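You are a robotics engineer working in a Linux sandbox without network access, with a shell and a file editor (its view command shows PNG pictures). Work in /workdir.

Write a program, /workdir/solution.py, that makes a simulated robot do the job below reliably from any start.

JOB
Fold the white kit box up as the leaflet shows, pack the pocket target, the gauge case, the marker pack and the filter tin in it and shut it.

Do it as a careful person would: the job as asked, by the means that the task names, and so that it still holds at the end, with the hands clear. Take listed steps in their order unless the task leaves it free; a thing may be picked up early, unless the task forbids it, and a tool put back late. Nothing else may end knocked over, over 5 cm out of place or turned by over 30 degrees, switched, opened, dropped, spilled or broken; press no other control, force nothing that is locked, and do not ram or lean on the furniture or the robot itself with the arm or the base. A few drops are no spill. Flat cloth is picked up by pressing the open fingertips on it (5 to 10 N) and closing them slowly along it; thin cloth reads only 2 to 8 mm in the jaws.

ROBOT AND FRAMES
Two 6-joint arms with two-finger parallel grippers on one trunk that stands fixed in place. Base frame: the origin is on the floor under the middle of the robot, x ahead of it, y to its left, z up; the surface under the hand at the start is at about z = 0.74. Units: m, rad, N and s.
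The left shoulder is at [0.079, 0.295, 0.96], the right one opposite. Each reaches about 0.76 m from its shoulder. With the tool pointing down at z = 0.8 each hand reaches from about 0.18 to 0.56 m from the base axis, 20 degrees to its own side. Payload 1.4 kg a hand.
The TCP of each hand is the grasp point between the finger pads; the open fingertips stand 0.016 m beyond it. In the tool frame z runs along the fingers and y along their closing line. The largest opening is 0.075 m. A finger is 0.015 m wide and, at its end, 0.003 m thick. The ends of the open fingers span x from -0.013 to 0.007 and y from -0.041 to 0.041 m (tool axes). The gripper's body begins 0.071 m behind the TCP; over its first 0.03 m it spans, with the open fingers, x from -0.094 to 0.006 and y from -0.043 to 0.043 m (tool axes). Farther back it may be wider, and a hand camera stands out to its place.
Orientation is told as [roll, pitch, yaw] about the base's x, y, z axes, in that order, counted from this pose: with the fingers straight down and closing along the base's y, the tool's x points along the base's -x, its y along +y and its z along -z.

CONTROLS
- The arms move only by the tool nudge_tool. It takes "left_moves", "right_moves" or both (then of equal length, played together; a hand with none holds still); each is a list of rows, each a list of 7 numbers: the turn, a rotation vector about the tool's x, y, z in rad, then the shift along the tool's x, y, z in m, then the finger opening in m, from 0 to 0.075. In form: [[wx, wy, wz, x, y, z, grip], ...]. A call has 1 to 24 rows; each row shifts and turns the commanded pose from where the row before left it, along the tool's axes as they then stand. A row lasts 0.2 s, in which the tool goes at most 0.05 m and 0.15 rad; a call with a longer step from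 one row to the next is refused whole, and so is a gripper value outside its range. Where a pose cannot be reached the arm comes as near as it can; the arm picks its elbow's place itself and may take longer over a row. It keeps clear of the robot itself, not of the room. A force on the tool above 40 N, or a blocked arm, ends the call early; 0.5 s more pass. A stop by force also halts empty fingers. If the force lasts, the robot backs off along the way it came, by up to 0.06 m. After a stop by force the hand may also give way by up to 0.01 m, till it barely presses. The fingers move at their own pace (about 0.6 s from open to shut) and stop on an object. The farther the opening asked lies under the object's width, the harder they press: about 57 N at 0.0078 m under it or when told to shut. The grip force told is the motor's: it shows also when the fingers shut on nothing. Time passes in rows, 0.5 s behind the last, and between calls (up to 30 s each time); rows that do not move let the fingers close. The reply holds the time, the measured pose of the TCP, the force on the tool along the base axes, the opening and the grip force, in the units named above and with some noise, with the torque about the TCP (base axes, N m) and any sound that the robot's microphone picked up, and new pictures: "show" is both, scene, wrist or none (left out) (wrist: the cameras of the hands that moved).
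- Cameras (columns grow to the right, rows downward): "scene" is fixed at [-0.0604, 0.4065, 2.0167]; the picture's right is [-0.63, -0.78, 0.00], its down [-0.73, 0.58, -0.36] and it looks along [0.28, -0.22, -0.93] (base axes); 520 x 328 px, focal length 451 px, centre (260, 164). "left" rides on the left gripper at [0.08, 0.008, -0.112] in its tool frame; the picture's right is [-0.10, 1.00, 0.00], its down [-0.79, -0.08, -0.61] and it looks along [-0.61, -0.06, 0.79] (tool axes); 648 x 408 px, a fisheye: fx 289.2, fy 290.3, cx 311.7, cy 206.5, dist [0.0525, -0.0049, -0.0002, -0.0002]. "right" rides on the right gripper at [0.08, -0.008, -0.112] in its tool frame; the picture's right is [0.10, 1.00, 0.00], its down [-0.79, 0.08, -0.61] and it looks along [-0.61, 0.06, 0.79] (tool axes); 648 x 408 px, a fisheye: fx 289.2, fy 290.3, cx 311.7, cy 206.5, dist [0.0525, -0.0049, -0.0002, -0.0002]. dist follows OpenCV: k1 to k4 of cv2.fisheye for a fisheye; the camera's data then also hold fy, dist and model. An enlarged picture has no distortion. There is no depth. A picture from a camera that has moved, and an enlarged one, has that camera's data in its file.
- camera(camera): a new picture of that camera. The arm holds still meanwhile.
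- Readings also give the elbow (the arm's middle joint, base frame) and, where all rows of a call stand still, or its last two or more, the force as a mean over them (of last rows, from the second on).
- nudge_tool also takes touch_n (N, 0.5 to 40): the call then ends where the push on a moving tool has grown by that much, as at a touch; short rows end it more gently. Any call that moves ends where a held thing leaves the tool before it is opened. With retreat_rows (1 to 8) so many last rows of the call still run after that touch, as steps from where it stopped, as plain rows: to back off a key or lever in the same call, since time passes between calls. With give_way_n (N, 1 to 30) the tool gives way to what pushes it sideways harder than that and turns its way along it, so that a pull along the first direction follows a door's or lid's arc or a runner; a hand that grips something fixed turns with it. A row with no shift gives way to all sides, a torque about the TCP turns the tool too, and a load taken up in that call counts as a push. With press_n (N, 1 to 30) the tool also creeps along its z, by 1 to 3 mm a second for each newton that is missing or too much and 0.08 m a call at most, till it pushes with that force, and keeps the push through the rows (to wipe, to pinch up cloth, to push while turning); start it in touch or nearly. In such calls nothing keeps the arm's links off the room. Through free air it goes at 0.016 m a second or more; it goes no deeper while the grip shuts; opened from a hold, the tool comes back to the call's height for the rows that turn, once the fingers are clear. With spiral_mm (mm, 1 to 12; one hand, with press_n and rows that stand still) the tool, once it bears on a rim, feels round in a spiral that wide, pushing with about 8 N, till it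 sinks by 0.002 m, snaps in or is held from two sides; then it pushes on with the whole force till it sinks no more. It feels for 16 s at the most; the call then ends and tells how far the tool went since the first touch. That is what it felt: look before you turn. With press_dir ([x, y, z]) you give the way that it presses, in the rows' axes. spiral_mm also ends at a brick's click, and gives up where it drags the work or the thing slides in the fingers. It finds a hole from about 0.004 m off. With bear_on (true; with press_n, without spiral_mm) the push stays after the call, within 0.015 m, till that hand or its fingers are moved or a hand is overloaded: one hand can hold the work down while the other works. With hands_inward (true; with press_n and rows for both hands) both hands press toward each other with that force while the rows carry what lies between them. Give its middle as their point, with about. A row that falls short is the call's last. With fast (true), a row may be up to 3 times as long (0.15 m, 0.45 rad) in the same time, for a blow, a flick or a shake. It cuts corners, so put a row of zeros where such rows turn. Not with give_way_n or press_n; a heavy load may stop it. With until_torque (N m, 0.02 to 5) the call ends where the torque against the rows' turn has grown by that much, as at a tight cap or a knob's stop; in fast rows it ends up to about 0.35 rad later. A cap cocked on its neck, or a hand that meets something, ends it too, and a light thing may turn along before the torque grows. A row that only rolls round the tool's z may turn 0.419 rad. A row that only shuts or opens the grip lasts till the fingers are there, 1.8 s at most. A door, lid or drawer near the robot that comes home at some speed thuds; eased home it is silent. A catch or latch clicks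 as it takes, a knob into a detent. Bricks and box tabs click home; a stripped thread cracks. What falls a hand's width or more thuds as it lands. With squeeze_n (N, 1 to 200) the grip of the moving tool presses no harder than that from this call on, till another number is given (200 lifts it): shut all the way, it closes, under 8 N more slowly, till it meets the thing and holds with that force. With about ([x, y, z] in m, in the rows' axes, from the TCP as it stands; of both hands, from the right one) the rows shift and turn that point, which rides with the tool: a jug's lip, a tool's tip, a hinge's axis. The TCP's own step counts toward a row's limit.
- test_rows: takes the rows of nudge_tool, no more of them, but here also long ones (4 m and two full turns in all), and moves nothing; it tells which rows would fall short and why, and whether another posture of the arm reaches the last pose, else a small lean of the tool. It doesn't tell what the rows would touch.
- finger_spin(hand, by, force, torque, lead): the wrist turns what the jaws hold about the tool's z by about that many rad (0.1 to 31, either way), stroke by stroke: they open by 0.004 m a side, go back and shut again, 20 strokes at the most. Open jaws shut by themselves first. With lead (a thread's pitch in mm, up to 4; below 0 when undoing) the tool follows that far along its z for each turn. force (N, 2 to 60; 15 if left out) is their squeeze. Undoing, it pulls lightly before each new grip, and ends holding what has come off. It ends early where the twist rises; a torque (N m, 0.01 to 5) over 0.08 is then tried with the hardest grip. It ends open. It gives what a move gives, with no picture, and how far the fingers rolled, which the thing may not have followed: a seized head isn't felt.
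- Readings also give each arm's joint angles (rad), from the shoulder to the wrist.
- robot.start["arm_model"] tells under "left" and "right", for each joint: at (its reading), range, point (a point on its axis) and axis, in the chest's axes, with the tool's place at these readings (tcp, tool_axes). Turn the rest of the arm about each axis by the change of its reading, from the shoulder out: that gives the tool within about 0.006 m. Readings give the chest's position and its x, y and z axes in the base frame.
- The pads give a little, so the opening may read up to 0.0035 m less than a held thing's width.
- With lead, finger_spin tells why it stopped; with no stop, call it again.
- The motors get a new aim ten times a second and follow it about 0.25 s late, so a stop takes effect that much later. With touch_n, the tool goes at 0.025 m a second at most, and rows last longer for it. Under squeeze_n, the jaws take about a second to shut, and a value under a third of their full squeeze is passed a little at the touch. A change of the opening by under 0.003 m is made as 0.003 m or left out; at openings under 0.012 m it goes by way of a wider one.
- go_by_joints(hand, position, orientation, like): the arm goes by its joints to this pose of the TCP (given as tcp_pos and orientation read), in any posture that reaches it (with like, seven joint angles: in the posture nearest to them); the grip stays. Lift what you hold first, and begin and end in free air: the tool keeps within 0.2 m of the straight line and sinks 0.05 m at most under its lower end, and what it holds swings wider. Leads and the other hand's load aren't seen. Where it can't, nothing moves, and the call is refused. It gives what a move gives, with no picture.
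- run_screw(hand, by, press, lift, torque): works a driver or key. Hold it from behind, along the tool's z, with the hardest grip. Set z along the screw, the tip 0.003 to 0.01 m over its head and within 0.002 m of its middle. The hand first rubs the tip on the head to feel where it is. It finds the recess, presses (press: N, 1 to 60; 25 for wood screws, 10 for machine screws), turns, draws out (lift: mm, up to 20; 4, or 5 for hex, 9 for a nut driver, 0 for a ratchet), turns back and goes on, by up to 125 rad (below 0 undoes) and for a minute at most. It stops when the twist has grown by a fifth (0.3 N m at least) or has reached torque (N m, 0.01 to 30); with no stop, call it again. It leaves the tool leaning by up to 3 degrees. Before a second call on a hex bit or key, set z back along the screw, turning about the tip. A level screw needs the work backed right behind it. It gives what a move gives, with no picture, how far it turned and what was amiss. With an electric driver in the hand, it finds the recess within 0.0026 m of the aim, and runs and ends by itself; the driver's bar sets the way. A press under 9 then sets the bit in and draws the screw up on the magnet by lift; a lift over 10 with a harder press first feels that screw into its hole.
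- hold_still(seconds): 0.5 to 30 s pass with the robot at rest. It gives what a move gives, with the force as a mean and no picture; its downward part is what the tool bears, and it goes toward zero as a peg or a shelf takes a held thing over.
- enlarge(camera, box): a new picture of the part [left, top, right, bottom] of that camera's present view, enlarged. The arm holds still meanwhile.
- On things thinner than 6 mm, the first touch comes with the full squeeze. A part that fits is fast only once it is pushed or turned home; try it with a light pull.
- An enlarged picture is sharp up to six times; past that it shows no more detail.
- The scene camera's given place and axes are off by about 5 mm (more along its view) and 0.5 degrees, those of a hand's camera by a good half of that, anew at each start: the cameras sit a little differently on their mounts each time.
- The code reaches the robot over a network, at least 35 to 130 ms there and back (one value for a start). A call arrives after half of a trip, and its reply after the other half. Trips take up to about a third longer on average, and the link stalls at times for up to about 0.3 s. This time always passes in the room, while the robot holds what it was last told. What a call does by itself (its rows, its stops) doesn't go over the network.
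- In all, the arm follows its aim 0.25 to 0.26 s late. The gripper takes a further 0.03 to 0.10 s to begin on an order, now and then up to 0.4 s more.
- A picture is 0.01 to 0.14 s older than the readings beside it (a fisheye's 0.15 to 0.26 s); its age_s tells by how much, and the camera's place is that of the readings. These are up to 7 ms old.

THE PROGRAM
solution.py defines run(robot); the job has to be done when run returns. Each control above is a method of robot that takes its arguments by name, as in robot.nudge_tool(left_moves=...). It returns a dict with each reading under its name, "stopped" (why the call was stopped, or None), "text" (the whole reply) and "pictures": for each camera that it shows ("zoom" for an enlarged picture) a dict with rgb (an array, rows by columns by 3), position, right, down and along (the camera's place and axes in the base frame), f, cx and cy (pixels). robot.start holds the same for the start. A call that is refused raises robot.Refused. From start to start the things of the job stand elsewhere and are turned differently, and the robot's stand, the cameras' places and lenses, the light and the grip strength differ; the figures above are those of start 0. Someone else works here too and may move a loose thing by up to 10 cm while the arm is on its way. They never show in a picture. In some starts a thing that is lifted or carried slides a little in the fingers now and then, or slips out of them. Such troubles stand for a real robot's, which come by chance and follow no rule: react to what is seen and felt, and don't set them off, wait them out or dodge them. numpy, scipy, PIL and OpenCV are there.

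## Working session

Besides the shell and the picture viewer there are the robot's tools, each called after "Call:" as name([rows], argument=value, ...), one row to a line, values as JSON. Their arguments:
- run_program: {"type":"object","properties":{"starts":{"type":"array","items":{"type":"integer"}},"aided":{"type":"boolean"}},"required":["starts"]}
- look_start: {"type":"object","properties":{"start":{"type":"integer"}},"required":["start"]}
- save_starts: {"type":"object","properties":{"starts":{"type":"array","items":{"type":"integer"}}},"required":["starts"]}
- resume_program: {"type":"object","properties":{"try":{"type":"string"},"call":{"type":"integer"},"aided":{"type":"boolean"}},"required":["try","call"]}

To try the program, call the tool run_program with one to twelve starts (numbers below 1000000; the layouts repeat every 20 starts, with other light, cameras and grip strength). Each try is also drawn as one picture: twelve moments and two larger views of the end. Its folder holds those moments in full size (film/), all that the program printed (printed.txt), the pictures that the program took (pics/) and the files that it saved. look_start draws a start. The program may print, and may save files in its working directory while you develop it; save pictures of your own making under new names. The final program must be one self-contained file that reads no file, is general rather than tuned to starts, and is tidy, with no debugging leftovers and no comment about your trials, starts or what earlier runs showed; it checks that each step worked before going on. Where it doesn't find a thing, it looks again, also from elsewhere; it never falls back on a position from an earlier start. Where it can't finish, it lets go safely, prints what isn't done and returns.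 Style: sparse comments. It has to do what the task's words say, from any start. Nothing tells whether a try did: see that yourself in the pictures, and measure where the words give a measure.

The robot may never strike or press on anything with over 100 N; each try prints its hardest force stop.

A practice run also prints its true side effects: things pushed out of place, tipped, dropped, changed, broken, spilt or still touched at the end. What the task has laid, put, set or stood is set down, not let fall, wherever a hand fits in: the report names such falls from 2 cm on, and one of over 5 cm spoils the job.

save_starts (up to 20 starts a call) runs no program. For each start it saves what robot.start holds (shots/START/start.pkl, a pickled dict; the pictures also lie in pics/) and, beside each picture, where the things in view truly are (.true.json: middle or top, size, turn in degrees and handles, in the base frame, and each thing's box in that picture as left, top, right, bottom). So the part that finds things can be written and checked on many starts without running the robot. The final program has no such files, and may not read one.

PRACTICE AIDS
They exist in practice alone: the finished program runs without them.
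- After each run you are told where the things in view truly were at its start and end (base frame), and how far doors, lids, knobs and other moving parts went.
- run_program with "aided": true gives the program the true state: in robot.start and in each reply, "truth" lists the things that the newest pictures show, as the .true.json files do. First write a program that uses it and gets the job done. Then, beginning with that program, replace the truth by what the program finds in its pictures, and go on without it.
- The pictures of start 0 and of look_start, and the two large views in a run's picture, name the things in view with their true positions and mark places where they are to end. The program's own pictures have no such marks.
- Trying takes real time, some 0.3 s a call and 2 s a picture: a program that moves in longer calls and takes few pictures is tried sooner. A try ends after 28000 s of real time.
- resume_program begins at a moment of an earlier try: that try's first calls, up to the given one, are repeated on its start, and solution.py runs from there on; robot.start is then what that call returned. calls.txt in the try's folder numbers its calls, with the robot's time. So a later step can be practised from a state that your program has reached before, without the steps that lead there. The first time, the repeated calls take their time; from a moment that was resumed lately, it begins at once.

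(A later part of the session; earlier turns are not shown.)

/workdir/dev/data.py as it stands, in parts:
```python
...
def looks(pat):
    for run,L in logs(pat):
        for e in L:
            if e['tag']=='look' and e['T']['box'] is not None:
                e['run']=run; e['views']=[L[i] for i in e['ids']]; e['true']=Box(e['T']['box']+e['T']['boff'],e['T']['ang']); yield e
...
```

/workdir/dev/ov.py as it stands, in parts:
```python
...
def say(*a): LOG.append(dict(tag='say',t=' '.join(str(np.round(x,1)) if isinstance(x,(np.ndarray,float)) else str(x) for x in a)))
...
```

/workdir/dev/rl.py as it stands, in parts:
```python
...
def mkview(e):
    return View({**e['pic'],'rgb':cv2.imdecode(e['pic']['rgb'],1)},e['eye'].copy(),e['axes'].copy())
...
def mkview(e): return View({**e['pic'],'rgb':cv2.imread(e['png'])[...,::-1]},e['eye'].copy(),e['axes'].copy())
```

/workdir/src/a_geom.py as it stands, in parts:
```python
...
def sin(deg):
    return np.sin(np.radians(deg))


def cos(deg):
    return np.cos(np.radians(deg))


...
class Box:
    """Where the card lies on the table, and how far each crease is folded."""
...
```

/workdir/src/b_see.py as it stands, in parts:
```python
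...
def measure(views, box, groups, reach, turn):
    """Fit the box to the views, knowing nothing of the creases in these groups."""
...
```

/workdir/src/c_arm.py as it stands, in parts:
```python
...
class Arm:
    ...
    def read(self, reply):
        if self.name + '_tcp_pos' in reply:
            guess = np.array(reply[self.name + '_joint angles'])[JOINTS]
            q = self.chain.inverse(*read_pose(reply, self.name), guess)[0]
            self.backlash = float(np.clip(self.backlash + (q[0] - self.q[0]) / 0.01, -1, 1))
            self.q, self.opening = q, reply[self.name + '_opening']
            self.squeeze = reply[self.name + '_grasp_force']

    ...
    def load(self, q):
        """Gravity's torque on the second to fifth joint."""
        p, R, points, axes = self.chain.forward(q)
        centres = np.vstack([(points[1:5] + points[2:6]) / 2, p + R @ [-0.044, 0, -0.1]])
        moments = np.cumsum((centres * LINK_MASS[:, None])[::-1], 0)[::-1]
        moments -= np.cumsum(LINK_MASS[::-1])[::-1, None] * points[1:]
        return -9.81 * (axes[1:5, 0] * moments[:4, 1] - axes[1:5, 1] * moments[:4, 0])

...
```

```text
truly, at the start (base frame, m): white kit box middle [0.455, 0.169, 0.741], turned 169.0 degrees; pocket target middle [0.343, -0.234, 0.752], turned -90.0 degrees; white kit box inside top [0.455, 0.168, 0.743], turned 169.0 degrees; gauge case middle [0.343, -0.31, 0.754], turned -90.0 degrees; marker pack middle [0.447, -0.234, 0.753], turned -90.0 degrees; filter tin middle [0.447, -0.31, 0.753], turned -90.0 degrees; white kit box right lid wing middle [0.309, -0.025, 0.741], turned to 0.0 degrees (shut 90.0, open 0.0); white kit box right back ear middle [0.321, 0.084, 0.741], turned to 0.0 degrees (shut 90.0, open 0.0); white kit box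 lid middle [0.413, -0.043, 0.741], turned to 0.0 degrees (shut 90.0, open 0.0); white kit box back wall middle [0.434, 0.061, 0.741], turned to -0.0 degrees (shut 90.0, open 0.0); kit goods tray middle [0.395, -0.272, 0.746], turned -90.0 degrees; white kit box lid flap middle [0.393, -0.142, 0.741], turned to 0.0 degrees (shut 90.0, open 0.0); white kit box right side middle [0.342, 0.192, 0.741], turned to 0.0 degrees (shut 90.0, open 0.0); white kit box left lid wing middle [0.516, -0.067, 0.741], turned to 0.0 degrees (shut 90.0, open 0.0); white kit box left back ear middle [0.547, 0.039, 0.741], turned to 0.0 degrees (shut 90.0, open 0.0); white kit box right front ear middle [0.364, 0.302, 0.741], turned to -0.0 degrees (shut 90.0, open 0.0)
truly, at the end (base frame, m): white kit box middle [0.387, 0.061, 0.741], turned -1.0 degrees; white kit box inside top [0.387, 0.062, 0.743], turned -1.0 degrees; kit goods tray middle [0.395, -0.272, 0.746], turned -90.0 degrees; white kit box wall top middle [0.386, -0.023, 0.79], turned to 87.7 degrees (shut 90.0, open 0.0); white kit box front wall middle [0.386, -0.026, 0.766], turned to 89.4 degrees (shut 90.0, open 0.0); white kit box inner wall middle [0.386, -0.019, 0.766], turned to 91.5 degrees (shut 90.0, open 0.0); white kit box lid flap middle [0.386, -0.014, 0.763], turned to 84.9 degrees (shut 90.0, open 0.0); white kit box left side middle [0.296, 0.062, 0.766], turned to 90.0 degrees (shut 90.0, open 0.0); white kit box left lid wing middle [0.301, 0.067, 0.767], turned to 91.6 degrees (shut 90.0, open 0.0); white kit box lid middle [0.387, 0.068, 0.786], turned to 94.8 degrees (shut 90.0, open 0.0); white kit box right side middle [0.478, 0.06, 0.766], turned to 90.3 degrees (shut 90.0, open 0.0); white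 kit box right lid wing middle [0.474, 0.064, 0.767], turned to 90.8 degrees (shut 90.0, open 0.0); white kit box left back ear middle [0.324, 0.145, 0.765], turned to 89.7 degrees (shut 90.0, open 0.0)
truly, parts that move: white kit box right lid wing turns from 90 (shut) to 0 (open) degrees: 0 at the start, 0 to 158.8 on the way, 90.8 at the end; white kit box right back ear turns from 90 (shut) to 0 (open) degrees: 0 at the start, -53.9 to 155 on the way, 89.5 at the end; white kit box lid turns from 90 (shut) to 0 (open) degrees: 0 at the start, -0.4 to 94.8 on the way, 94.8 at the end; white kit box back wall turns from 90 (shut) to 0 (open) degrees: -0 at the start, -0.9 to 90.5 on the way, 90.5 at the end; white kit box lid flap turns from 90 (shut) to 0 (open) degrees: 0 at the start, -0.1 to 127.8 on the way, 84.9 at the end; white kit box right side turns from 90 (shut) to 0 (open) degrees: 0 at the start, 0 to 156.4 on the way, 90.3 at the end; white kit box left lid wing turns from 90 (shut) to 0 (open) degrees: 0 at the start, 0 to 167.9 on the way, 91.6 at the end; white kit box left back ear turns from 90 (shut) to 0 (open) degrees: 0 at the start, -78.4 to 154.6 on the way, 89.7 at the end

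start 177: the program ran to its end; ended at 1558 s after 634 calls; force stops 1, the hardest at 40 N; side effects: none; picture: runs/117_start177/film.png
truly, at the start (base frame, m): white kit box middle [0.394, 0.13, 0.741], turned -162.0 degrees; pocket target middle [0.343, -0.284, 0.752], turned -90.0 degrees; white kit box inside top [0.394, 0.128, 0.743], turned -162.0 degrees; gauge case middle [0.343, -0.36, 0.754], turned -90.0 degrees; marker pack middle [0.447, -0.284, 0.753], turned -90.0 degrees; filter tin middle [0.447, -0.36, 0.753], turned -90.0 degrees; kit goods tray middle [0.395, -0.322, 0.746], turned -90.0 degrees; white kit box right side middle [0.284, 0.094, 0.741], turned to 0.0 degrees (shut 90.0, open 0.0); white kit box right back ear middle [0.319, -0.011, 0.741], turned to 0.0 degrees (shut 90.0, open 0.0); white kit box back wall middle [0.428, 0.025, 0.741], turned to -0.0 degrees (shut 90.0, open 0.0); white kit box right front ear middle [0.249, 0.2, 0.741], turned to -0.0 degrees (shut 90.0, open 0.0); white kit box right lid wing middle [0.362, -0.112, 0.741], turned to 0.0 degrees (shut 90.0, open 0.0); white kit box lid flap middle [0.493, -0.172, 0.741], turned to 0.0 degrees (shut 90.0, open 0.0); white kit box front wall middle [0.359, 0.235, 0.741], turned to -0.0 degrees (shut 90.0, open 0.0); white kit box lid middle [0.461, -0.076, 0.741], turned to 0.0 degrees (shut 90.0, open 0.0); white kit box wall top middle [0.351, 0.261, 0.741], turned to -0.0 degrees (shut 90.0, open 0.0)
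truly, at the end (base frame, m): white kit box middle [0.409, 0.064, 0.741], turned 0.0 degrees; white kit box inside top [0.409, 0.066, 0.743], turned 0.0 degrees; kit goods tray middle [0.395, -0.322, 0.746], turned -90.0 degrees; white kit box wall top middle [0.409, -0.019, 0.79], turned to 80.6 degrees (shut 90.0, open 0.0); white kit box front wall middle [0.409, -0.023, 0.766], turned to 89.5 degrees (shut 90.0, open 0.0); white kit box inner wall middle [0.409, -0.016, 0.767], turned to 98.4 degrees (shut 90.0, open 0.0); white kit box lid flap middle [0.409, -0.011, 0.763], turned to 85.0 degrees (shut 90.0, open 0.0); white kit box left side middle [0.317, 0.065, 0.766], turned to 89.6 degrees (shut 90.0, open 0.0); white kit box left lid wing middle [0.323, 0.069, 0.767], turned to 92.2 degrees (shut 90.0, open 0.0); white kit box lid middle [0.409, 0.071, 0.786], turned to 94.8 degrees (shut 90.0, open 0.0); white kit box right side middle [0.501, 0.064, 0.766], turned to 89.9 degrees (shut 90.0, open 0.0); white kit box right lid wing middle [0.496, 0.068, 0.767], turned to 91.2 degrees (shut 90.0, open 0.0); white kit box left back ear middle [0.345, 0.148, 0.766], turned to 89.7 degrees (shut 90.0, open 0.0)
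truly, parts that move: white kit box right side turns from 90 (shut) to 0 (open) degrees: 0 at the start, 0 to 152.8 on the way, 89.9 at the end; white kit box right back ear turns from 90 (shut) to 0 (open) degrees: 0 at the start, -42 to 155.1 on the way, 89.7 at the end; white kit box back wall turns from 90 (shut) to 0 (open) degrees: -0 at the start, -1.1 to 90.5 on the way, 87.6 at the end; white kit box right front ear turns from 90 (shut) to 0 (open) degrees: -0 at the start, -41.6 to 154.9 on the way, 89.6 at the end; white kit box right lid wing turns from 90 (shut) to 0 (open) degrees: 0 at the start, 0 to 164.4 on the way, 91.2 at the end; white kit box lid flap turns from 90 (shut) to 0 (open) degrees: 0 at the start, -0.1 to 128 on the way, 85 at the end; white kit box front wall turns from 90 (shut) to 0 (open) degrees: -0 at the start, -0.4 to 90.6 on the way, 89.5 at the end; white kit box lid turns from 90 (shut) to 0 (open) degrees: 0 at the start, -0.3 to 94.8 on the way, 94.8 at the end

start 182: the program ran to its end; ended at 1242 s after 490 calls; force stops 1, the hardest at 40 N; side effects: none; picture: runs/117_start182/film.png
truly, at the start (base frame, m): white kit box middle [0.518, 0.29, 0.741], turned -166.0 degrees; pocket target middle [0.443, -0.134, 0.752], turned -90.0 degrees; white kit box inside top [0.518, 0.288, 0.743], turned -166.0 degrees; gauge case middle [0.443, -0.21, 0.754], turned -90.0 degrees; marker pack middle [0.547, -0.134, 0.753], turned -90.0 degrees; filter tin middle [0.547, -0.21, 0.753], turned -90.0 degrees; white kit box right back ear middle [0.432, 0.155, 0.741], turned to 0.0 degrees (shut 90.0, open 0.0); white kit box right side middle [0.406, 0.262, 0.741], turned to 0.0 degrees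 (shut 90.0, open 0.0); white kit box right lid wing middle [0.468, 0.052, 0.741], turned to 0.0 degrees (shut 90.0, open 0.0); white kit box right front ear middle [0.379, 0.371, 0.741], turned to -0.0 degrees (shut 90.0, open 0.0); white kit box back wall middle [0.544, 0.182, 0.741], turned to -0.0 degrees (shut 90.0, open 0.0); white kit box lid middle [0.57, 0.08, 0.741], turned to 0.0 degrees (shut 90.0, open 0.0); white kit box front wall middle [0.491, 0.397, 0.741], turned to -0.0 degrees (shut 90.0, open 0.0); white kit box wall top middle [0.485, 0.424, 0.741], turned to -0.0 degrees (shut 90.0, open 0.0); white kit box inner wall middle [0.478, 0.45, 0.741], turned to -0.0 degrees (shut 90.0, open 0.0); white kit box left back ear middle [0.656, 0.211, 0.741], turned to 0.0 degrees (shut 90.0, open 0.0)
truly, at the end (base frame, m): white kit box middle [0.411, 0.067, 0.741], turned -1.0 degrees; pocket target middle [0.37, 0.103, 0.751], turned -91.0 degrees; white kit box inside top [0.411, 0.068, 0.743], turned -1.0 degrees; gauge case middle [0.456, 0.105, 0.753], turned -91.0 degrees; kit goods tray middle [0.495, -0.172, 0.746], turned -90.0 degrees; white kit box wall top middle [0.409, -0.017, 0.79], turned to 87.8 degrees (shut 90.0, open 0.0); white kit box front wall middle [0.409, -0.02, 0.766], turned to 89.4 degrees (shut 90.0, open 0.0); white kit box inner wall middle [0.41, -0.013, 0.766], turned to 91.3 degrees (shut 90.0, open 0.0); white kit box lid flap middle [0.41, -0.008, 0.763], turned to 85.0 degrees (shut 90.0, open 0.0); white kit box left side middle [0.32, 0.069, 0.766], turned to 89.6 degrees (shut 90.0, open 0.0); white kit box left lid wing middle [0.325, 0.073, 0.768], turned to 93.2 degrees (shut 90.0, open 0.0); white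 kit box lid middle [0.411, 0.074, 0.786], turned to 94.7 degrees (shut 90.0, open 0.0); white kit box right lid wing middle [0.496, 0.07, 0.768], turned to 96.2 degrees (shut 90.0, open 0.0); white kit box right side middle [0.503, 0.065, 0.766], turned to 90.0 degrees (shut 90.0, open 0.0); white kit box left back ear middle [0.348, 0.152, 0.766], turned to 89.6 degrees (shut 90.0, open 0.0)
truly, parts that move: white kit box right back ear turns from 90 (shut) to 0 (open) degrees: 0 at the start, -56.4 to 155.1 on the way, 89.6 at the end; white kit box right side turns from 90 (shut) to 0 (open) degrees: 0 at the start, 0 to 157.3 on the way, 90 at the end; white kit box right lid wing turns from 90 (shut) to 0 (open) degrees: 0 at the start, 0 to 172 on the way, 96.2 at the end; white kit box right front ear turns from 90 (shut) to 0 (open) degrees: -0 at the start, -56.1 to 155.4 on the way, 89.6 at the end; white kit box back wall turns from 90 (shut) to 0 (open) degrees: -0 at the start, -0.8 to 90.5 on the way, 87.5 at the end; white kit box lid turns from 90 (shut) to 0 (open) degrees: 0 at the start, -0.3 to 94.8 on the way, 94.7 at the end; white kit box front wall turns from 90 (shut) to 0 (open) degrees: -0 at the start, -0.7 to 90.6 on the way, 89.4 at the end; white kit box wall top turns from 90 (shut) to 0 (open) degrees: -0 at the start, -0.7 to 88.5 on the way, 87.8 at the end

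start 184: the program ran to its end; ended at 1350 s after 555 calls; force stops 0; side effects: none; picture: runs/117_start184/film.png
truly, at the start (base frame, m): white kit box middle [0.483, 0.223, 0.741], turned 173.0 degrees; pocket target middle [0.393, -0.184, 0.752], turned -90.0 degrees; white kit box inside top [0.483, 0.221, 0.743], turned 173.0 degrees; gauge case middle [0.393, -0.26, 0.754], turned -90.0 degrees; marker pack middle [0.497, -0.184, 0.753], turned -90.0 degrees; filter tin middle [0.497, -0.26, 0.753], turned -90.0 degrees; white kit box right back ear middle [0.355, 0.128, 0.741], turned to 0.0 degrees (shut 90.0, open 0.0); white kit box right lid wing middle [0.351, 0.018, 0.741], turned to 0.0 degrees (shut 90.0, open 0.0); white kit box back wall middle [0.469, 0.113, 0.741], turned to -0.0 degrees (shut 90.0, open 0.0); white kit box lid middle [0.456, 0.009, 0.741], turned to 0.0 degrees (shut 90.0, open 0.0); white kit box right side middle [0.368, 0.237, 0.741], turned to 0.0 degrees (shut 90.0, open 0.0); white kit box lid flap middle [0.443, -0.092, 0.741], turned to 0.0 degrees (shut 90.0, open 0.0); white kit box left lid wing middle [0.56, -0.008, 0.741], turned to 0.0 degrees (shut 90.0, open 0.0); white kit box left back ear middle [0.584, 0.1, 0.741], turned to 0.0 degrees (shut 90.0, open 0.0); white kit box right front ear middle [0.382, 0.349, 0.741], turned to -0.0 degrees (shut 90.0, open 0.0); white kit box left side middle [0.598, 0.209, 0.741], turned to 0.0 degrees (shut 90.0, open 0.0)
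truly, at the end (base frame, m): white kit box middle [0.374, 0.061, 0.741], turned 1.0 degrees; pocket target middle [0.333, 0.093, 0.751], turned -89.0 degrees; white kit box inside top [0.374, 0.063, 0.743], turned 1.0 degrees; kit goods tray middle [0.445, -0.222, 0.746], turned -90.0 degrees; white kit box left front ear middle [0.314, -0.023, 0.766], turned to 89.6 degrees (shut 90.0, open 0.0); white kit box wall top middle [0.376, -0.022, 0.79], turned to 83.5 degrees (shut 90.0, open 0.0); white kit box front wall middle [0.376, -0.025, 0.766], turned to 89.4 degrees (shut 90.0, open 0.0); white kit box inner wall middle [0.376, -0.018, 0.767], turned to 95.6 degrees (shut 90.0, open 0.0); white kit box lid flap middle [0.376, -0.014, 0.763], turned to 84.9 degrees (shut 90.0, open 0.0); white kit box left side middle [0.283, 0.06, 0.766], turned to 89.6 degrees (shut 90.0, open 0.0); white kit box left lid wing middle [0.288, 0.064, 0.767], turned to 93.2 degrees (shut 90.0, open 0.0); white kit box lid middle [0.374, 0.068, 0.786], turned to 94.8 degrees (shut 90.0, open 0.0); white kit box right lid wing middle [0.459, 0.068, 0.768], turned to 95.5 degrees (shut 90.0, open 0.0); white kit box right side middle [0.466, 0.063, 0.766], turned to 89.6 degrees (shut 90.0, open 0.0); white kit box left back ear middle [0.308, 0.143, 0.766], turned to 89.6 degrees (shut 90.0, open 0.0)
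truly, parts that move: white kit box right back ear turns from 90 (shut) to 0 (open) degrees: 0 at the start, -54.5 to 155 on the way, 89.6 at the end; white kit box right lid wing turns from 90 (shut) to 0 (open) degrees: 0 at the start, 0 to 172 on the way, 95.5 at the end; white kit box back wall turns from 90 (shut) to 0 (open) degrees: -0 at the start, -1.1 to 90.5 on the way, 90.5 at the end; white kit box lid turns from 90 (shut) to 0 (open) degrees: 0 at the start, -1 to 94.8 on the way, 94.8 at the end; white kit box right side turns from 90 (shut) to 0 (open) degrees: 0 at the start, 0 to 156.6 on the way, 89.6 at the end; white kit box lid flap turns from 90 (shut) to 0 (open) degrees: 0 at the start, -0.1 to 127.9 on the way, 84.9 at the end; white kit box left lid wing turns from 90 (shut) to 0 (open) degrees: 0 at the start, 0 to 167.9 on the way, 93.2 at the end; white kit box left back ear turns from 90 (shut) to 0 (open) degrees: 0 at the start, -76.9 to 155 on the way, 89.6 at the end

start 186: the program ran to its end; ended at 1248 s after 506 calls; force stops 0; side effects: none; picture: runs/117_start186/film.png
truly, at the start (base frame, m): white kit box middle [0.522, 0.227, 0.741], turned 141.0 degrees; pocket target middle [0.443, -0.184, 0.752], turned -90.0 degrees; white kit box inside top [0.521, 0.225, 0.743], turned 141.0 degrees; gauge case middle [0.443, -0.26, 0.754], turned -90.0 degrees; marker pack middle [0.547, -0.184, 0.753], turned -90.0 degrees; filter tin middle [0.547, -0.26, 0.753], turned -90.0 degrees; white kit box right lid wing middle [0.301, 0.123, 0.741], turned to 0.0 degrees (shut 90.0, open 0.0); white kit box lid middle [0.385, 0.059, 0.741], turned to -0.0 degrees (shut 90.0, open 0.0); white kit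 box right back ear middle [0.363, 0.214, 0.741], turned to 0.0 degrees (shut 90.0, open 0.0); white kit box lid flap middle [0.321, -0.019, 0.741], turned to 0.0 degrees (shut 90.0, open 0.0); white kit box back wall middle [0.452, 0.141, 0.741], turned to -0.0 degrees (shut 90.0, open 0.0); white kit box left lid wing middle [0.465, -0.01, 0.741], turned to 0.0 degrees (shut 90.0, open 0.0); white kit box right side middle [0.432, 0.3, 0.741], turned to 0.0 degrees (shut 90.0, open 0.0); white kit box left back ear middle [0.542, 0.068, 0.741], turned to 0.0 degrees (shut 90.0, open 0.0); white kit box left side middle [0.612, 0.154, 0.741], turned to 0.0 degrees (shut 90.0, open 0.0); white kit box right front ear middle [0.503, 0.387, 0.741], turned to -0.0 degrees (shut 90.0, open 0.0)
truly, at the end (base frame, m): white kit box middle [0.404, 0.064, 0.741], turned 1.0 degrees; pocket target middle [0.363, 0.098, 0.751], turned -90.0 degrees; white kit box inside top [0.404, 0.066, 0.743], turned 1.0 degrees; kit goods tray middle [0.495, -0.222, 0.746], turned -90.0 degrees; white kit box wall top middle [0.405, -0.019, 0.79], turned to 85.8 degrees (shut 90.0, open 0.0); white kit box front wall middle [0.405, -0.023, 0.766], turned to 89.4 degrees (shut 90.0, open 0.0); white kit box inner wall middle [0.405, -0.016, 0.766], turned to 93.3 degrees (shut 90.0, open 0.0); white kit box lid flap middle [0.405, -0.011, 0.763], turned to 85.0 degrees (shut 90.0, open 0.0); white kit box left side middle [0.313, 0.063, 0.766], turned to 89.6 degrees (shut 90.0, open 0.0); white kit box left lid wing middle [0.319, 0.068, 0.768], turned to 94.5 degrees (shut 90.0, open 0.0); white kit box lid middle [0.404, 0.071, 0.786], turned to 94.8 degrees (shut 90.0, open 0.0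); white kit box right lid wing middle [0.49, 0.07, 0.768], turned to 94.8 degrees (shut 90.0, open 0.0); white kit box right side middle [0.496, 0.065, 0.766], turned to 89.8 degrees (shut 90.0, open 0.0); white kit box left back ear middle [0.339, 0.147, 0.766], turned to 89.6 degrees (shut 90.0, open 0.0)
truly, parts that move: white kit box right lid wing turns from 90 (shut) to 0 (open) degrees: 0 at the start, 0 to 170.1 on the way, 94.8 at the end; white kit box lid turns from 90 (shut) to 0 (open) degrees: -0 at the start, -0.3 to 94.8 on the way, 94.8 at the end; white kit box right back ear turns from 90 (shut) to 0 (open) degrees: 0 at the start, -50.5 to 155.6 on the way, 89.8 at the end; white kit box lid flap turns from 90 (shut) to 0 (open) degrees: 0 at the start, -0.1 to 128.2 on the way, 85 at the end; white kit box back wall turns from 90 (shut) to 0 (open) degrees: -0 at the start, -0.8 to 90.5 on the way, 90.5 at the end; white kit box left lid wing turns from 90 (shut) to 0 (open) degrees: 0 at the start, 0 to 170.5 on the way, 94.5 at the end; white kit box right side turns from 90 (shut) to 0 (open) degrees: 0 at the start, 0 to 155.4 on the way, 89.8 at the end; white kit box left back ear turns from 90 (shut) to 0 (open) degrees: 0 at the start, -74.4 to 155.2 on the way, 89.6 at the end

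start 192: the program ran to its end; ended at 1415 s after 572 calls; force stops 1, the hardest at 40 N; side effects: none; picture: runs/117_start192/film.png
truly, at the start (base frame, m): white kit box middle [0.35, 0.171, 0.741], turned 173.0 degrees; pocket target middle [0.293, -0.234, 0.752], turned -90.0 degrees; white kit box inside top [0.35, 0.169, 0.743], turned 173.0 degrees; gauge case middle [0.293, -0.31, 0.754], turned -90.0 degrees; marker pack middle [0.397, -0.234, 0.753], turned -90.0 degrees; filter tin middle [0.397, -0.31, 0.753], turned -90.0 degrees; kit goods tray middle [0.345, -0.272, 0.746], turned -90.0 degrees; white kit box back wall middle [0.337, 0.061, 0.741], turned to -0.0 degrees (shut 90.0, open 0.0); white kit box right back ear middle [0.222, 0.075, 0.741], turned to 0.0 degrees (shut 90.0, open 0.0); white kit box lid middle [0.325, -0.044, 0.741], turned to 0.0 degrees (shut 90.0, open 0.0); white kit box lid flap middle [0.313, -0.144, 0.741], turned to 0.0 degrees (shut 90.0, open 0.0); white kit box left back ear middle [0.452, 0.048, 0.741], turned to 0.0 degrees (shut 90.0, open 0.0); white kit box right side middle [0.235, 0.184, 0.741], turned to 0.0 degrees (shut 90.0, open 0.0); white kit box right lid wing middle [0.219, -0.035, 0.741], turned to 0.0 degrees (shut 90.0, open 0.0); white kit box left side middle [0.465, 0.157, 0.741], turned to 0.0 degrees (shut 90.0, open 0.0); white kit box left lid wing middle [0.429, -0.06, 0.741], turned to 0.0 degrees (shut 90.0, open 0.0)
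truly, at the end (base frame, m): white kit box middle [0.39, 0.086, 0.741], turned 0.0 degrees; pocket target middle [0.346, 0.12, 0.751], turned 0.0 degrees; white kit box inside top [0.39, 0.087, 0.743], turned 0.0 degrees; kit goods tray middle [0.345, -0.272, 0.746], turned -90.0 degrees; white kit box wall top middle [0.391, 0.002, 0.79], turned to 84.9 degrees (shut 90.0, open 0.0); white kit box front wall middle [0.391, -0.001, 0.766], turned to 89.4 degrees (shut 90.0, open 0.0); white kit box inner wall middle [0.391, 0.006, 0.766], turned to 94.2 degrees (shut 90.0, open 0.0); white kit box lid flap middle [0.391, 0.01, 0.764], turned to 85.3 degrees (shut 90.0, open 0.0); white kit box left side middle [0.298, 0.085, 0.766], turned to 89.6 degrees (shut 90.0, open 0.0); white kit box left lid wing middle [0.304, 0.089, 0.768], turned to 91.7 degrees (shut 90.0, open 0.0); white kit box lid middle [0.39, 0.093, 0.787], turned to 94.4 degrees (shut 90.0, open 0.0); white kit box right lid wing middle [0.475, 0.091, 0.768], turned to 96.8 degrees (shut 90.0, open 0.0); white kit box right side middle [0.481, 0.086, 0.766], turned to 90.2 degrees (shut 90.0, open 0.0); white kit box left back ear middle [0.325, 0.168, 0.766], turned to 89.9 degrees (shut 90.0, open 0.0); white kit box back wall middle [0.389, 0.173, 0.766], turned to 87.5 degrees (shut 90.0, open 0.0)
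truly, parts that move: white kit box back wall turns from 90 (shut) to 0 (open) degrees: -0 at the start, -0.4 to 90.5 on the way, 87.5 at the end; white kit box right back ear turns from 90 (shut) to 0 (open) degrees: 0 at the start, -48.8 to 155.1 on the way, 89.6 at the end; white kit box lid turns from 90 (shut) to 0 (open) degrees: 0 at the start, -0.3 to 94.8 on the way, 94.4 at the end; white kit box lid flap turns from 90 (shut) to 0 (open) degrees: 0 at the start, -0.1 to 127.7 on the way, 85.3 at the end; white kit box left back ear turns from 90 (shut) to 0 (open) degrees: 0 at the start, -77 to 155.3 on the way, 89.9 at the end; white kit box right side turns from 90 (shut) to 0 (open) degrees: 0 at the start, 0 to 154.8 on the way, 90.2 at the end; white kit box right lid wing turns from 90 (shut) to 0 (open) degrees: 0 at the start, 0 to 172 on the way, 96.8 at the end; white kit box left side turns from 90 (shut) to 0 (open) degrees: 0 at the start, 0 to 162.9 on the way, 89.6 at the end
```

```bash
cd /workdir/dev; cat > ft.py <<'E'
import glob,re,sys,pickle,numpy as np
for f in sorted(glob.glob(f'/workdir/runs/{sys.argv[1]}*/say.txt')):
    L=open(f).read().split('\n'); out=[]; looks={}
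    for i,l in enumerate(L):
        if l.startswith('look'): k=l.split()[2].split('.')[0][:5]; looks[k]=looks.get(k,0)+1
        if 'NOT FOUND' in l: out.append('NF')
        if l.startswith('FAULT'):
            p=L[i-1]; m=re.search(r'(\S+) [LR]\[(\S+) (\S+) (\S+)\]',p); k=0
            while m and m[1] in L[i-2-k]: k+=1
            why='F40' if '40 N' in l else 'blk' if 'blocked' in l else 'body' if "body" in l else 'left' if 'left the tool' in l else l.split(None,3)[3][:25]
            out.append(f"{l.split()[1]}:{m[1].split('.')[-1] if m else '?'}#{k}@{m[2] if m else ''},{m[3] if m else ''}:{why}")
    T=[e for e in pickle.load(open(f[:-7]+'log.pkl','rb')) if 'T' in e][-1]['T']; g=''
    if T['box'] is not None:
        a=np.radians(T['box'][2]); R=np.array([[np.cos(a),np.sin(a)],[-np.sin(a),np.cos(a)]])
        g=' '.join('%.0f,%.0f'%tuple(R@(T['goods'][n][:2]-T['box'][:2])*1e3) for n in ('pocket target','gauge case','marker pack','filter tin'))
    print(f.split('/')[-2][-3:],'/'.join(map(str,looks.values())),g,'|',' '.join(out))
E
python3 ft.py 117; grep "^look" ../runs/117_start177/say.txt | cut -d' ' -f2-9 | sed 's/ [0-9.]*s .*//; s/ [0-9.]*s$//' | tr '\n' ';' | cut -c1-2600
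```

```text
147 6/6/4/2/8/2/5/2 -41,33 44,34 -49,-27 49,-31 | 34:lever#4@-88,-10:blk
170 8/6/5/2/7/2/5/2 -40,36 43,35 -46,-27 55,-29 | 34:lever#4@108,-15:F40 208:swing#1@15,-193:blk
171 8/6/4/2/8/2/5/2 -41,35 45,36 -45,-30 53,-30 | 86:flatten#1@-78,-9:blk 315:lever#2@-8,309:F40
173 8/6/4/2/7/2/5/3 -42,36 43,38 -44,-28 50,-28 | 49:flatten#1@-74,-13:blk 85:lever#2@112,-12:F40 NF
174 9/6/5/2/8/2/6/2 -45,34 39,35 -47,-28 53,-29 | 61:flatten#1@-78,-12:blk 405:put#0@-40,-226:left
175 6/6/4/2/7/2/5/2 -38,34 44,34 -45,-30 52,-32 | 
176 12/6/5/2/8/3/5/2 -41,34 43,38 -45,-27 53,-27 | 43:take#1@127,-9:F40 52:take#0@126,-10:F40 130:flatten#1@-76,-10:blk 247:raise_front#2@17,-84:left 340:lever#3@99,230:blk 420:press#0@-1,-1:F40
177 11/6/5/2/17/2/2/5/2 -43,35 38,37 -47,-24 48,-27 | 232:swing#1@15,-193:blk 449:take#1@-112,231:F40
182 9/6/5/2/8/2/5/2 -42,35 44,39 -44,-28 52,-28 | 43:take#1@131,-10:F40 98:lever#3@-102,-9:blk 111:flatten#1@-76,-10:blk
184 13/6/6/2/8/2/5/2 -40,33 44,36 -46,-28 53,-29 | 87:lever#4@-85,-10:blk 149:flatten#1@-79,-10:blk
186 10/6/5/2/8/2/5/2 -40,35 44,36 -44,-29 52,-31 | 112:flatten#1@-77,-10:blk
192 9/6/5/2/12/3/1/6/2 -44,34 42,40 -47,-29 50,-28 | 49:flatten#1@-77,-13:blk 96:take#1@122,-9:F40 309:take#1@131,228:blk 479:reach_for#0@-103,-398:body
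27 sides.bring_near [380 134 199] ;39 sides.side [380 134 198] sideL=12;51 sides.side [369 128 199] sideL=18;62 sides.side [357 122 200] sideL=36;80 sides.side [363 313 181] sideL=75;92 sides.side [363 313 181] sideL=89 fearL=-17 bearL=-18;104 sides.place [389 321 180] ;116 sides.side [392 320 180] sideR=18;130 sides.side [418 319 178] sideR=75;142 sides.side [418 318 178] sideR=90 fearR=-22 bearR=-21;154 sides.place [392 321 180] ;160 ears.ear [392 321 180] ;173 ears.ear [391 321 180] fearL=88;186 ears.ear [391 320 180] fearR=89;189 ears.ear [391 320 180] ;202 ears.ear [391 321 180] bearR=89;215 ears.ear [391 321 180] bearL=89;218 front_wall.front [392 321 180] ;230 front_wall.front [392 321 180] inner=10;244 front_wall.front [391 321 180] ;260 front_wall.front [392 321 180] front=45 top=7 inner=42;284 front_wall.front [393 321 180] front=89 top=81 inner=99;291 turn_round.place [392 322 180] ;305 turn_round.place [389 72 0] ;308 lid_creases.tuck [389 75 0] ;320 lid_creases.tuck [388 75 -0] wingR=3;332 lid_creases.tuck [388 75 -0] ;344 lid_creases.tuck [387 74 0] wingR=8;356 lid_creases.tuck [385 74 1] wingR=10;368 lid_creases.tuck [381 73 2] wingR=17;379 lid_creases.tuck [375 73 3] wingR=36;395 lid_creases.tuck [346 75 3] wingR=66;398 tuck.place [346 72 3] ;410 lid_creases.tuck [389 70 -0] ;423 lid_creases.tuck [371 70 3] wingR=71;433 lid_creases.tuck [370 71 3] wingR=93;445 lid_creases.tuck [372 70 2] wingL=19;455 lid_creases.tuck [372 70 2] ;458 tuck.place [372 67 2] ;470 lid_creases.tuck [389 72 0] ;483 lid_creases.tuck [395 74 0] wingL=95;495 lid_creases.tuck [395 68 0] flap=19;507 lid_creases.tuck [394 68 0] flap=68;510 back_wall.back [395 66 0] ;532 back_wall.back [395 69 0] back=40;535 pack.put [394 70 0] ;548 pack.put [394 71 0] ;563 pack.put [393 70 0] ;577 pack.put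 [394 71 0] ;591 pack.put [394 71 0] ;594 shut.lid [395 70 0] ;630 shut.lid [396 71 0] back=88 lid=95;
```

```bash
cd /workdir/dev; sed -n '/^look 230/,/^look 244/p' ../runs/117_start177/say.txt | cut -c1-230 | head -6; grep -B3 -A1 "^FAULT 208" ../runs/117_start170/say.txt | cut -c1-200;  grep -B4 -A0 "^FAULT 420" ../runs/117_start176/say.txt | cut -c1-170; grep "^look" ../runs/117_start173/say.txt | tail -3; cat > w7.py <<'E'
from rl import *
L=load('117_start173'); looks=[e for e in L if e['tag']=='look']
for e in looks[-2:]:
    vs=[mkview(L[i]) for i in e['ids']]; box=Box(*e['prior']); f=measure(vs,box,*e['args'][:3])
    print(e['n'],e['args'],f.share,f.hit.sum(),f.box.pose,e['T']['box']+e['T']['boff'],{n:round(f.box[n]) for n in ('back','lid','flap','wingL','wingR')})
E
python3 w7.py
```

```text
look 230 front_wall.front [392 321 180] inner=10 4.5s ERR [1 -2 -0] fearL+16
  231 take.swing   
  232 take.swing L[15 -193 55] e[-1 1 0] F[0 0 0] w[-0 0 -0] o36.1/0   !! stopped in row 9 (left hand): the arm was blocked; the commanded pose is now the measured one
FAULT 232 front_wall stopped in row 9 (left hand): the arm was blocked; the commanded pose is now the measured one ['front', 'pinch', 'take', 'swing']
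  233 release.set_grip L[15 -193 55] e[-1 1 0] F[0 -0 0] w[-0 -0 -0] o56.0/0 R[3 318 5] e[1 2 -0] F[-0 0 -9] w[0 -0 -0] o0.0/44   
  234 release.rise L[40 -193 119] e[1 8 -3] F[-1 -2 3] w[1 -1 -1] o56.0/0 R[3 318 5] e[1 2 -0] F[-0 0 -9] w[0 -0 -0] o0.0/44   
look 206 front_wall.front [376 318 182] inner=10 8.2s ERR [0 -2 -0] inner-3 fearL+14
  207 take.swing   
  208 take.swing L[15 -193 56] e[-0 1 0] F[0 0 0] w[-0 -0 -0] o35.8/0   !! stopped in row 9 (left hand): the arm was blocked; the commanded pose is now the measured one
FAULT 208 front_wall stopped in row 9 (left hand): the arm was blocked; the commanded pose is now the measured one ['front', 'pinch', 'take', 'swing']
  209 release.set_grip L[15 -193 56] e[-1 1 0] F[0 -0 -0] w[0 -0 0] o55.7/0 R[4 317 4] e[4 1 -1] F[-0 0 -8] w[1 -1 -0] o0.0/38   
  417 park.swing L[-90 458 258] e[-1 1 -2] F[0 -1 1] w[1 1 0] o74.6/0   
  418 press.swing   
  419 press.swing R[-0 -1 89] e[-0 -1 -4] F[-1 -1 2] w[0 0 -0] o0.0/40   
  420 hold.press R[-1 -1 9] e[1 -1 0] F[0 0 0] w[0 0 -0] o0.0/0   !! stopped in row 8 (right hand): the force on the tool passed its limit at 40 N (the readings are from 
FAULT 420 back_wall stopped in row 8 (right hand): the force on the tool passed its limit at 40 N (the readings are from after the stop); the commanded pose is now the me
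look 418 shut.lid [392 71 -1]  7.0s ERR [2 0 1] top-4 inner+5 wingL+3
look 454 shut.lid NOT FOUND
look 457 shut.lid [393 85 -1] back=92 lid=91 13.1s ERR [3 15 1] top-3 inner+4 lid-4 flap-35 wingL+4
454 (('back lid',), 0.06, 12, 0.6) 0.5849056603773585 403 [ 0.39  0.08 -1.47] [ 0.39  0.07 -2.03] {'back': 92, 'lid': 91, 'flap': 51, 'wingL': 97, 'wingR': 98}
457 (('back lid',), 0.2, 45, 0.5) 0.5836972343522562 401 [ 0.39  0.08 -1.48] [ 0.39  0.07 -2.03] {'back': 92, 'lid': 91, 'flap': 51, 'wingL': 97, 'wingR': 98}
```

```bash
cd /workdir; wc -l src/*.py; cat src/a_geom.py
```

```text
  247 src/a_geom.py
  293 src/b_see.py
  315 src/c_arm.py
  294 src/d_fold.py
  603 src/e_job.py
 1752 total
"""Fold the white kit box, pack the four goods in it and shut it.

The hand cameras fit a hinged model of the card to its edges. Every step looks
first, acts on what it saw, and is done again until a new look shows it done.
Box coordinates are in mm from the middle of the base: X to its right side,
Y to the lid, Z up from the table. Angles are in degrees unless they are joints.
"""
import re
from contextlib import suppress
from copy import copy
from itertools import product

import cv2
import numpy as np
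from scipy.ndimage import distance_transform_edt, map_coordinates
from scipy.optimize import least_squares
from scipy.spatial.transform import Rotation

MM = 0.001
TABLE = 0.74
HALF = 1.5 * MM  # half the card's thickness
UP = np.array([0.0, 0.0, 1.0])
DOWN = np.diag([-1.0, 1.0, -1.0])  # the tool's axes at orientation zero


class Fault(Exception):
    """A move was refused, stopped or fell short."""


class Unfinished(Exception):
    """A step cannot be completed."""


# ---------------------------------------------------------------- geometry

def sin(deg):
    return np.sin(np.radians(deg))


def cos(deg):
    return np.cos(np.radians(deg))


def wrap(deg):
    return (deg + 180) % 360 - 180


def norm(v):
    return float(np.linalg.norm(v))


def unit(v):
    return np.asarray(v, float) / norm(v)


def skew(a):
    return np.array([[0, -a[2], a[1]], [a[2], 0, -a[0]], [-a[1], a[0], 0]])


def matrix(rotvec):
    return Rotation.from_rotvec(np.asarray(rotvec, float)).as_matrix()


def rotvec(R):
    return Rotation.from_matrix(R).as_rotvec()


def about(axis, deg):
    K = skew(axis)
    return np.eye(3) + sin(deg) * K + (1 - cos(deg)) * K @ K


def tool(along, camera_side):
    """Tool axes with the fingers along one direction and the camera toward another."""
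    z = unit(along)
    x = unit(camera_side - z * (z @ camera_side))
    return np.array([x, np.cross(z, x), z]).T


def most(works, low, high):
    return next(filter(works, np.arange(high, low, -3.0)), low)


def inside(polygon, xy):
    a, b = polygon, np.roll(polygon, -1, 0)
    x, y = xy[:, :1], xy[:, 1:2]
    rise = np.where(b[:, 1] == a[:, 1], 1, b[:, 1] - a[:, 1])
    crossing = a[:, 0] + (y - a[:, 1]) * (b[:, 0] - a[:, 0]) / rise
    return (((a[:, 1] > y) != (b[:, 1] > y)) & (x < crossing)).sum(1) % 2 == 1


# ---------------------------------------------------------------- the card

def blank_panels():
    """name: (parent, a point of its crease, the crease's axis, its outline on the flat blank)"""
    def both(*half):
        return list(half) + [(-x, y) for x, y in half[::-1]]

    panels = {
        'base': (None, None, None, both((91.5, -86.5), (91.5, 86.5))),
        'front': ('base', (0, -86.5), (-1, 0), both((92.5, -134.7), (92.5, -94), (91.2, -86.5))),
        'top': ('front', (0, -134.7), (-1, 0), both((88.7, -141.5), (88.7, -134.7))),
        'inner': ('top', (0, -141.5), (-1, 0), both(
            (32, -187.1), (34.5, -190.1), (65.5, -190.1), (68, -187.1), (85.7, -187.1), (88.7, -141.5))),
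        'back': ('base', (0, 86.5), (1, 0), both((91.1, 86.5), (91.1, 134.7))),
        'lid': ('back', (0, 134.7), (1, 0), both((87.3, 134.7), (87.3, 297.5))),
        'flap': ('lid', (0, 297.7), (1, 0), both((81.6, 297.5), (70.3, 335.8))),
    }
    side = [(91.5, -83.2), (139, -83.2), (139, 83.2), (91.5, 83.2)]
    front_ear = [(94, -142.9), (127.2, -142.9), (137.1, -122.8), (137.1, -83.2), (94, -83.2)]
    back_ear = [(93.8, 83.2), (137.1, 83.2), (137.1, 118.3), (127, 138.4), (93.8, 138.4)]
    wing = [(87.3, 140), (95, 141.8), (105.4, 149.6), (116.7, 164.8), (126.4, 183.8), (126.4, 274), (87.3, 290)]
    for end, s in (('R', 1), ('L', -1)):
        def mirror(outline):
            return [(s * x, y) for x, y in outline][::s]
        panels['side' + end] = ('base', (s * 91.5, 0), (0, -s), mirror(side))
        panels['fear' + end] = ('side' + end, (0, -83.2), (-1, 0), mirror(front_ear))
        panels['bear' + end] = ('side' + end, (0, 83.2), (1, 0), mirror(back_ear))
        panels['wing' + end] = ('lid', (s * 87, 0), (0, -s), mirror(wing))
    return panels


PANELS = blank_panels()
NAMES = list(PANELS)
OUTLINES = {name: np.array(panel[3]) * MM for name, panel in PANELS.items()}
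SLOTS = [np.array([(a, -77.5), (b, -77.5), (b, -81.5), (a, -81.5)]) * MM for a, b in ((32, 68), (-68, -32))]


def hangs_on(panel, crease):
    return panel is not None and (panel == crease or hangs_on(PANELS[panel][0], crease))


def edge_samples(step=4 * MM):
    """Rows (panel, x, y, tangent x, tangent y, is it cut or a crease) round the panels of the flat blank."""
    rows = []
    for k, name in enumerate(NAMES):
        for outline in [OUTLINES[name]] + (SLOTS if name == 'base' else []):
            for a, b in zip(outline, np.roll(outline, -1, 0)):
                n, t = round(norm(b - a) / step), unit(b - a)
                for f in (np.arange(n) + 0.5) / max(n, 1):
                    p = a + f * (b - a)
                    beyond = (p + 0.3 * MM * np.array([t[1], -t[0]]))[None]
                    joined = any(inside(OUTLINES[other], beyond)[0] for other in NAMES if other != name)
                    rows.append((k, *p, *t, not joined))
    return np.array(rows)


EDGES = edge_samples()
OWNER, CUT = EDGES[:, 0].astype(int), EDGES[:, 5] > 0
FACES = {name: 0.85 * EDGES[OWNER == k][::2, 1:3] + 0.15 * OUTLINES[name].mean(0) for k, name in enumerate(NAMES)}
MOVED_BY = {crease: np.array([hangs_on(name, crease) for name in NAMES]) for crease in NAMES}


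class Crease:
    """A point of a crease, its axis, and how far from it a panel's edge lies."""

    def __init__(self, point, axis, up, width):
        self.point, self.axis, self.up, self.width = point, axis, up, width
        self.out = np.cross(up, axis)

    def way(self, deg):
        return self.out * cos(deg) + self.up * sin(deg)

    def edge(self, deg):
        return self.point + self.width * self.way(deg) - HALF * self.way(deg + 90)


class Box:
    """Where the card lies on the table, and how far each crease is folded."""

    def __init__(self, pose, angles=()):
        self.pose = np.array(pose, float)
        self.angles = {**dict.fromkeys(NAMES[1:], 0.0), **dict(angles)}
        self.R = about(UP, self.pose[2])
        self.frames = {'base': (self.R, self.at(0, 0, 1.5))}
        for name in NAMES[1:]:
            parent, point, axis, _ = PANELS[name]
            R, t = self.frames[parent]
            Q, o = about([*axis, 0], self.angles[name]), np.r_[point, 0] * MM
            self.frames[name] = (R @ Q, t + R @ (o - Q @ o))

    def __getitem__(self, name):
        """A crease's angle; 'roll' is the wall top and the inner wall together."""
        return self.angles['top'] + self.angles['inner'] if name == 'roll' else self.angles[name]

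    def bent(self, roll=None, **angles):
        if roll is not None:
            top = np.interp(roll, (0, 15, 50, 115, 180), (0, 4, 5, 39, 81))
            angles.update(top=top, inner=roll - top)
        return Box(self.pose, {**self.angles, **angles})

    def moved(self, pose):
        return Box(pose, self.angles)

    def at(self, X, Y, Z=0.0):
        return np.r_[self.pose[:2], TABLE] + self.way(X, Y, Z) * MM

    def way(self, X, Y, Z=0.0):
        return self.R @ np.array([X, Y, Z], float)

    def local(self, p):
        return (p - self.at(0, 0)) @ self.R / MM

    def on(self, name, X, Y, Z=0.0):
        """Where a point of the flat blank has gone with its panel, and that panel's axes."""
        R, t = self.frames[name]
        return t + R @ np.array([X, Y, Z]) * MM, R

    def crease(self, name, edge):
        parent, point, axis, _ = ('front', (0, -139), (-1, 0), None) if name == 'roll' else PANELS[name]
        point, axis, edge = np.r_[point, 0.0], np.r_[axis, 0.0], np.r_[edge, 0.0]
        foot = point + axis * ((edge - point) @ axis)
        p, R = self.on(parent, *foot)
        return Crease(p, R @ axis, R @ UP, norm(edge - foot) * MM)

    def rim(self):
        """Points of the panels' edges, with their tangents, outward directions and panel normals."""
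        R, t = (np.array(v)[OWNER] for v in zip(*self.frames.values()))
        points = t + np.einsum('nij,nj->ni', R[:, :, :2], EDGES[:, 1:3])
        tangents = np.einsum('nij,nj->ni', R[:, :, :2], EDGES[:, 3:5])
        return points, tangents, np.cross(tangents, R[:, :, 2]), R[:, :, 2]

    def shadow(self, eye, panels, cell, n):
        """What these panels hide of the table from the eye, on a grid round the base's middle."""
        shape = np.zeros((2 * n + 1,) * 2, 'u1')
        for name in panels:
            R, t = self.frames[name]
            rays = t + OUTLINES[name] @ R[:, :2].T - eye
            corners = eye + rays * (eye[2] - TABLE) / np.maximum(-rays[:, 2:], 0.02) - self.at(0, 0)
            cv2.fillPoly(shape, [np.round((corners[:, 1::-1] / cell + n) * 16).astype('i4')], 1, shift=4)
        return shape > 0

    def cuts(self, eye, points, owner=None, reach=np.inf):
        """Whether the card crosses the rays through these points, within `reach` times their length."""
        hit = np.zeros(len(points), bool)
        for k, (name, (R, t)) in enumerate(self.frames.items()):
            e, Q = (eye - t) @ R, (points - t) @ R
            drop = e[2] - Q[:, 2]
            s = e[2] / np.where(np.abs(drop) < 1e-9, 1e-9, drop)
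            xy = e[:2] + s[:, None] * (Q[:, :2] - e[:2])
            outline = OUTLINES[name]
            near = (s > 0) & (s < reach) & ~hit & (xy > outline.min(0)).all(1) & (xy < outline.max(0)).all(1)
            if owner is not None:
                near &= owner != k
            if near.any():
                hit[near] = inside(outline, xy[near])
        return hit
```

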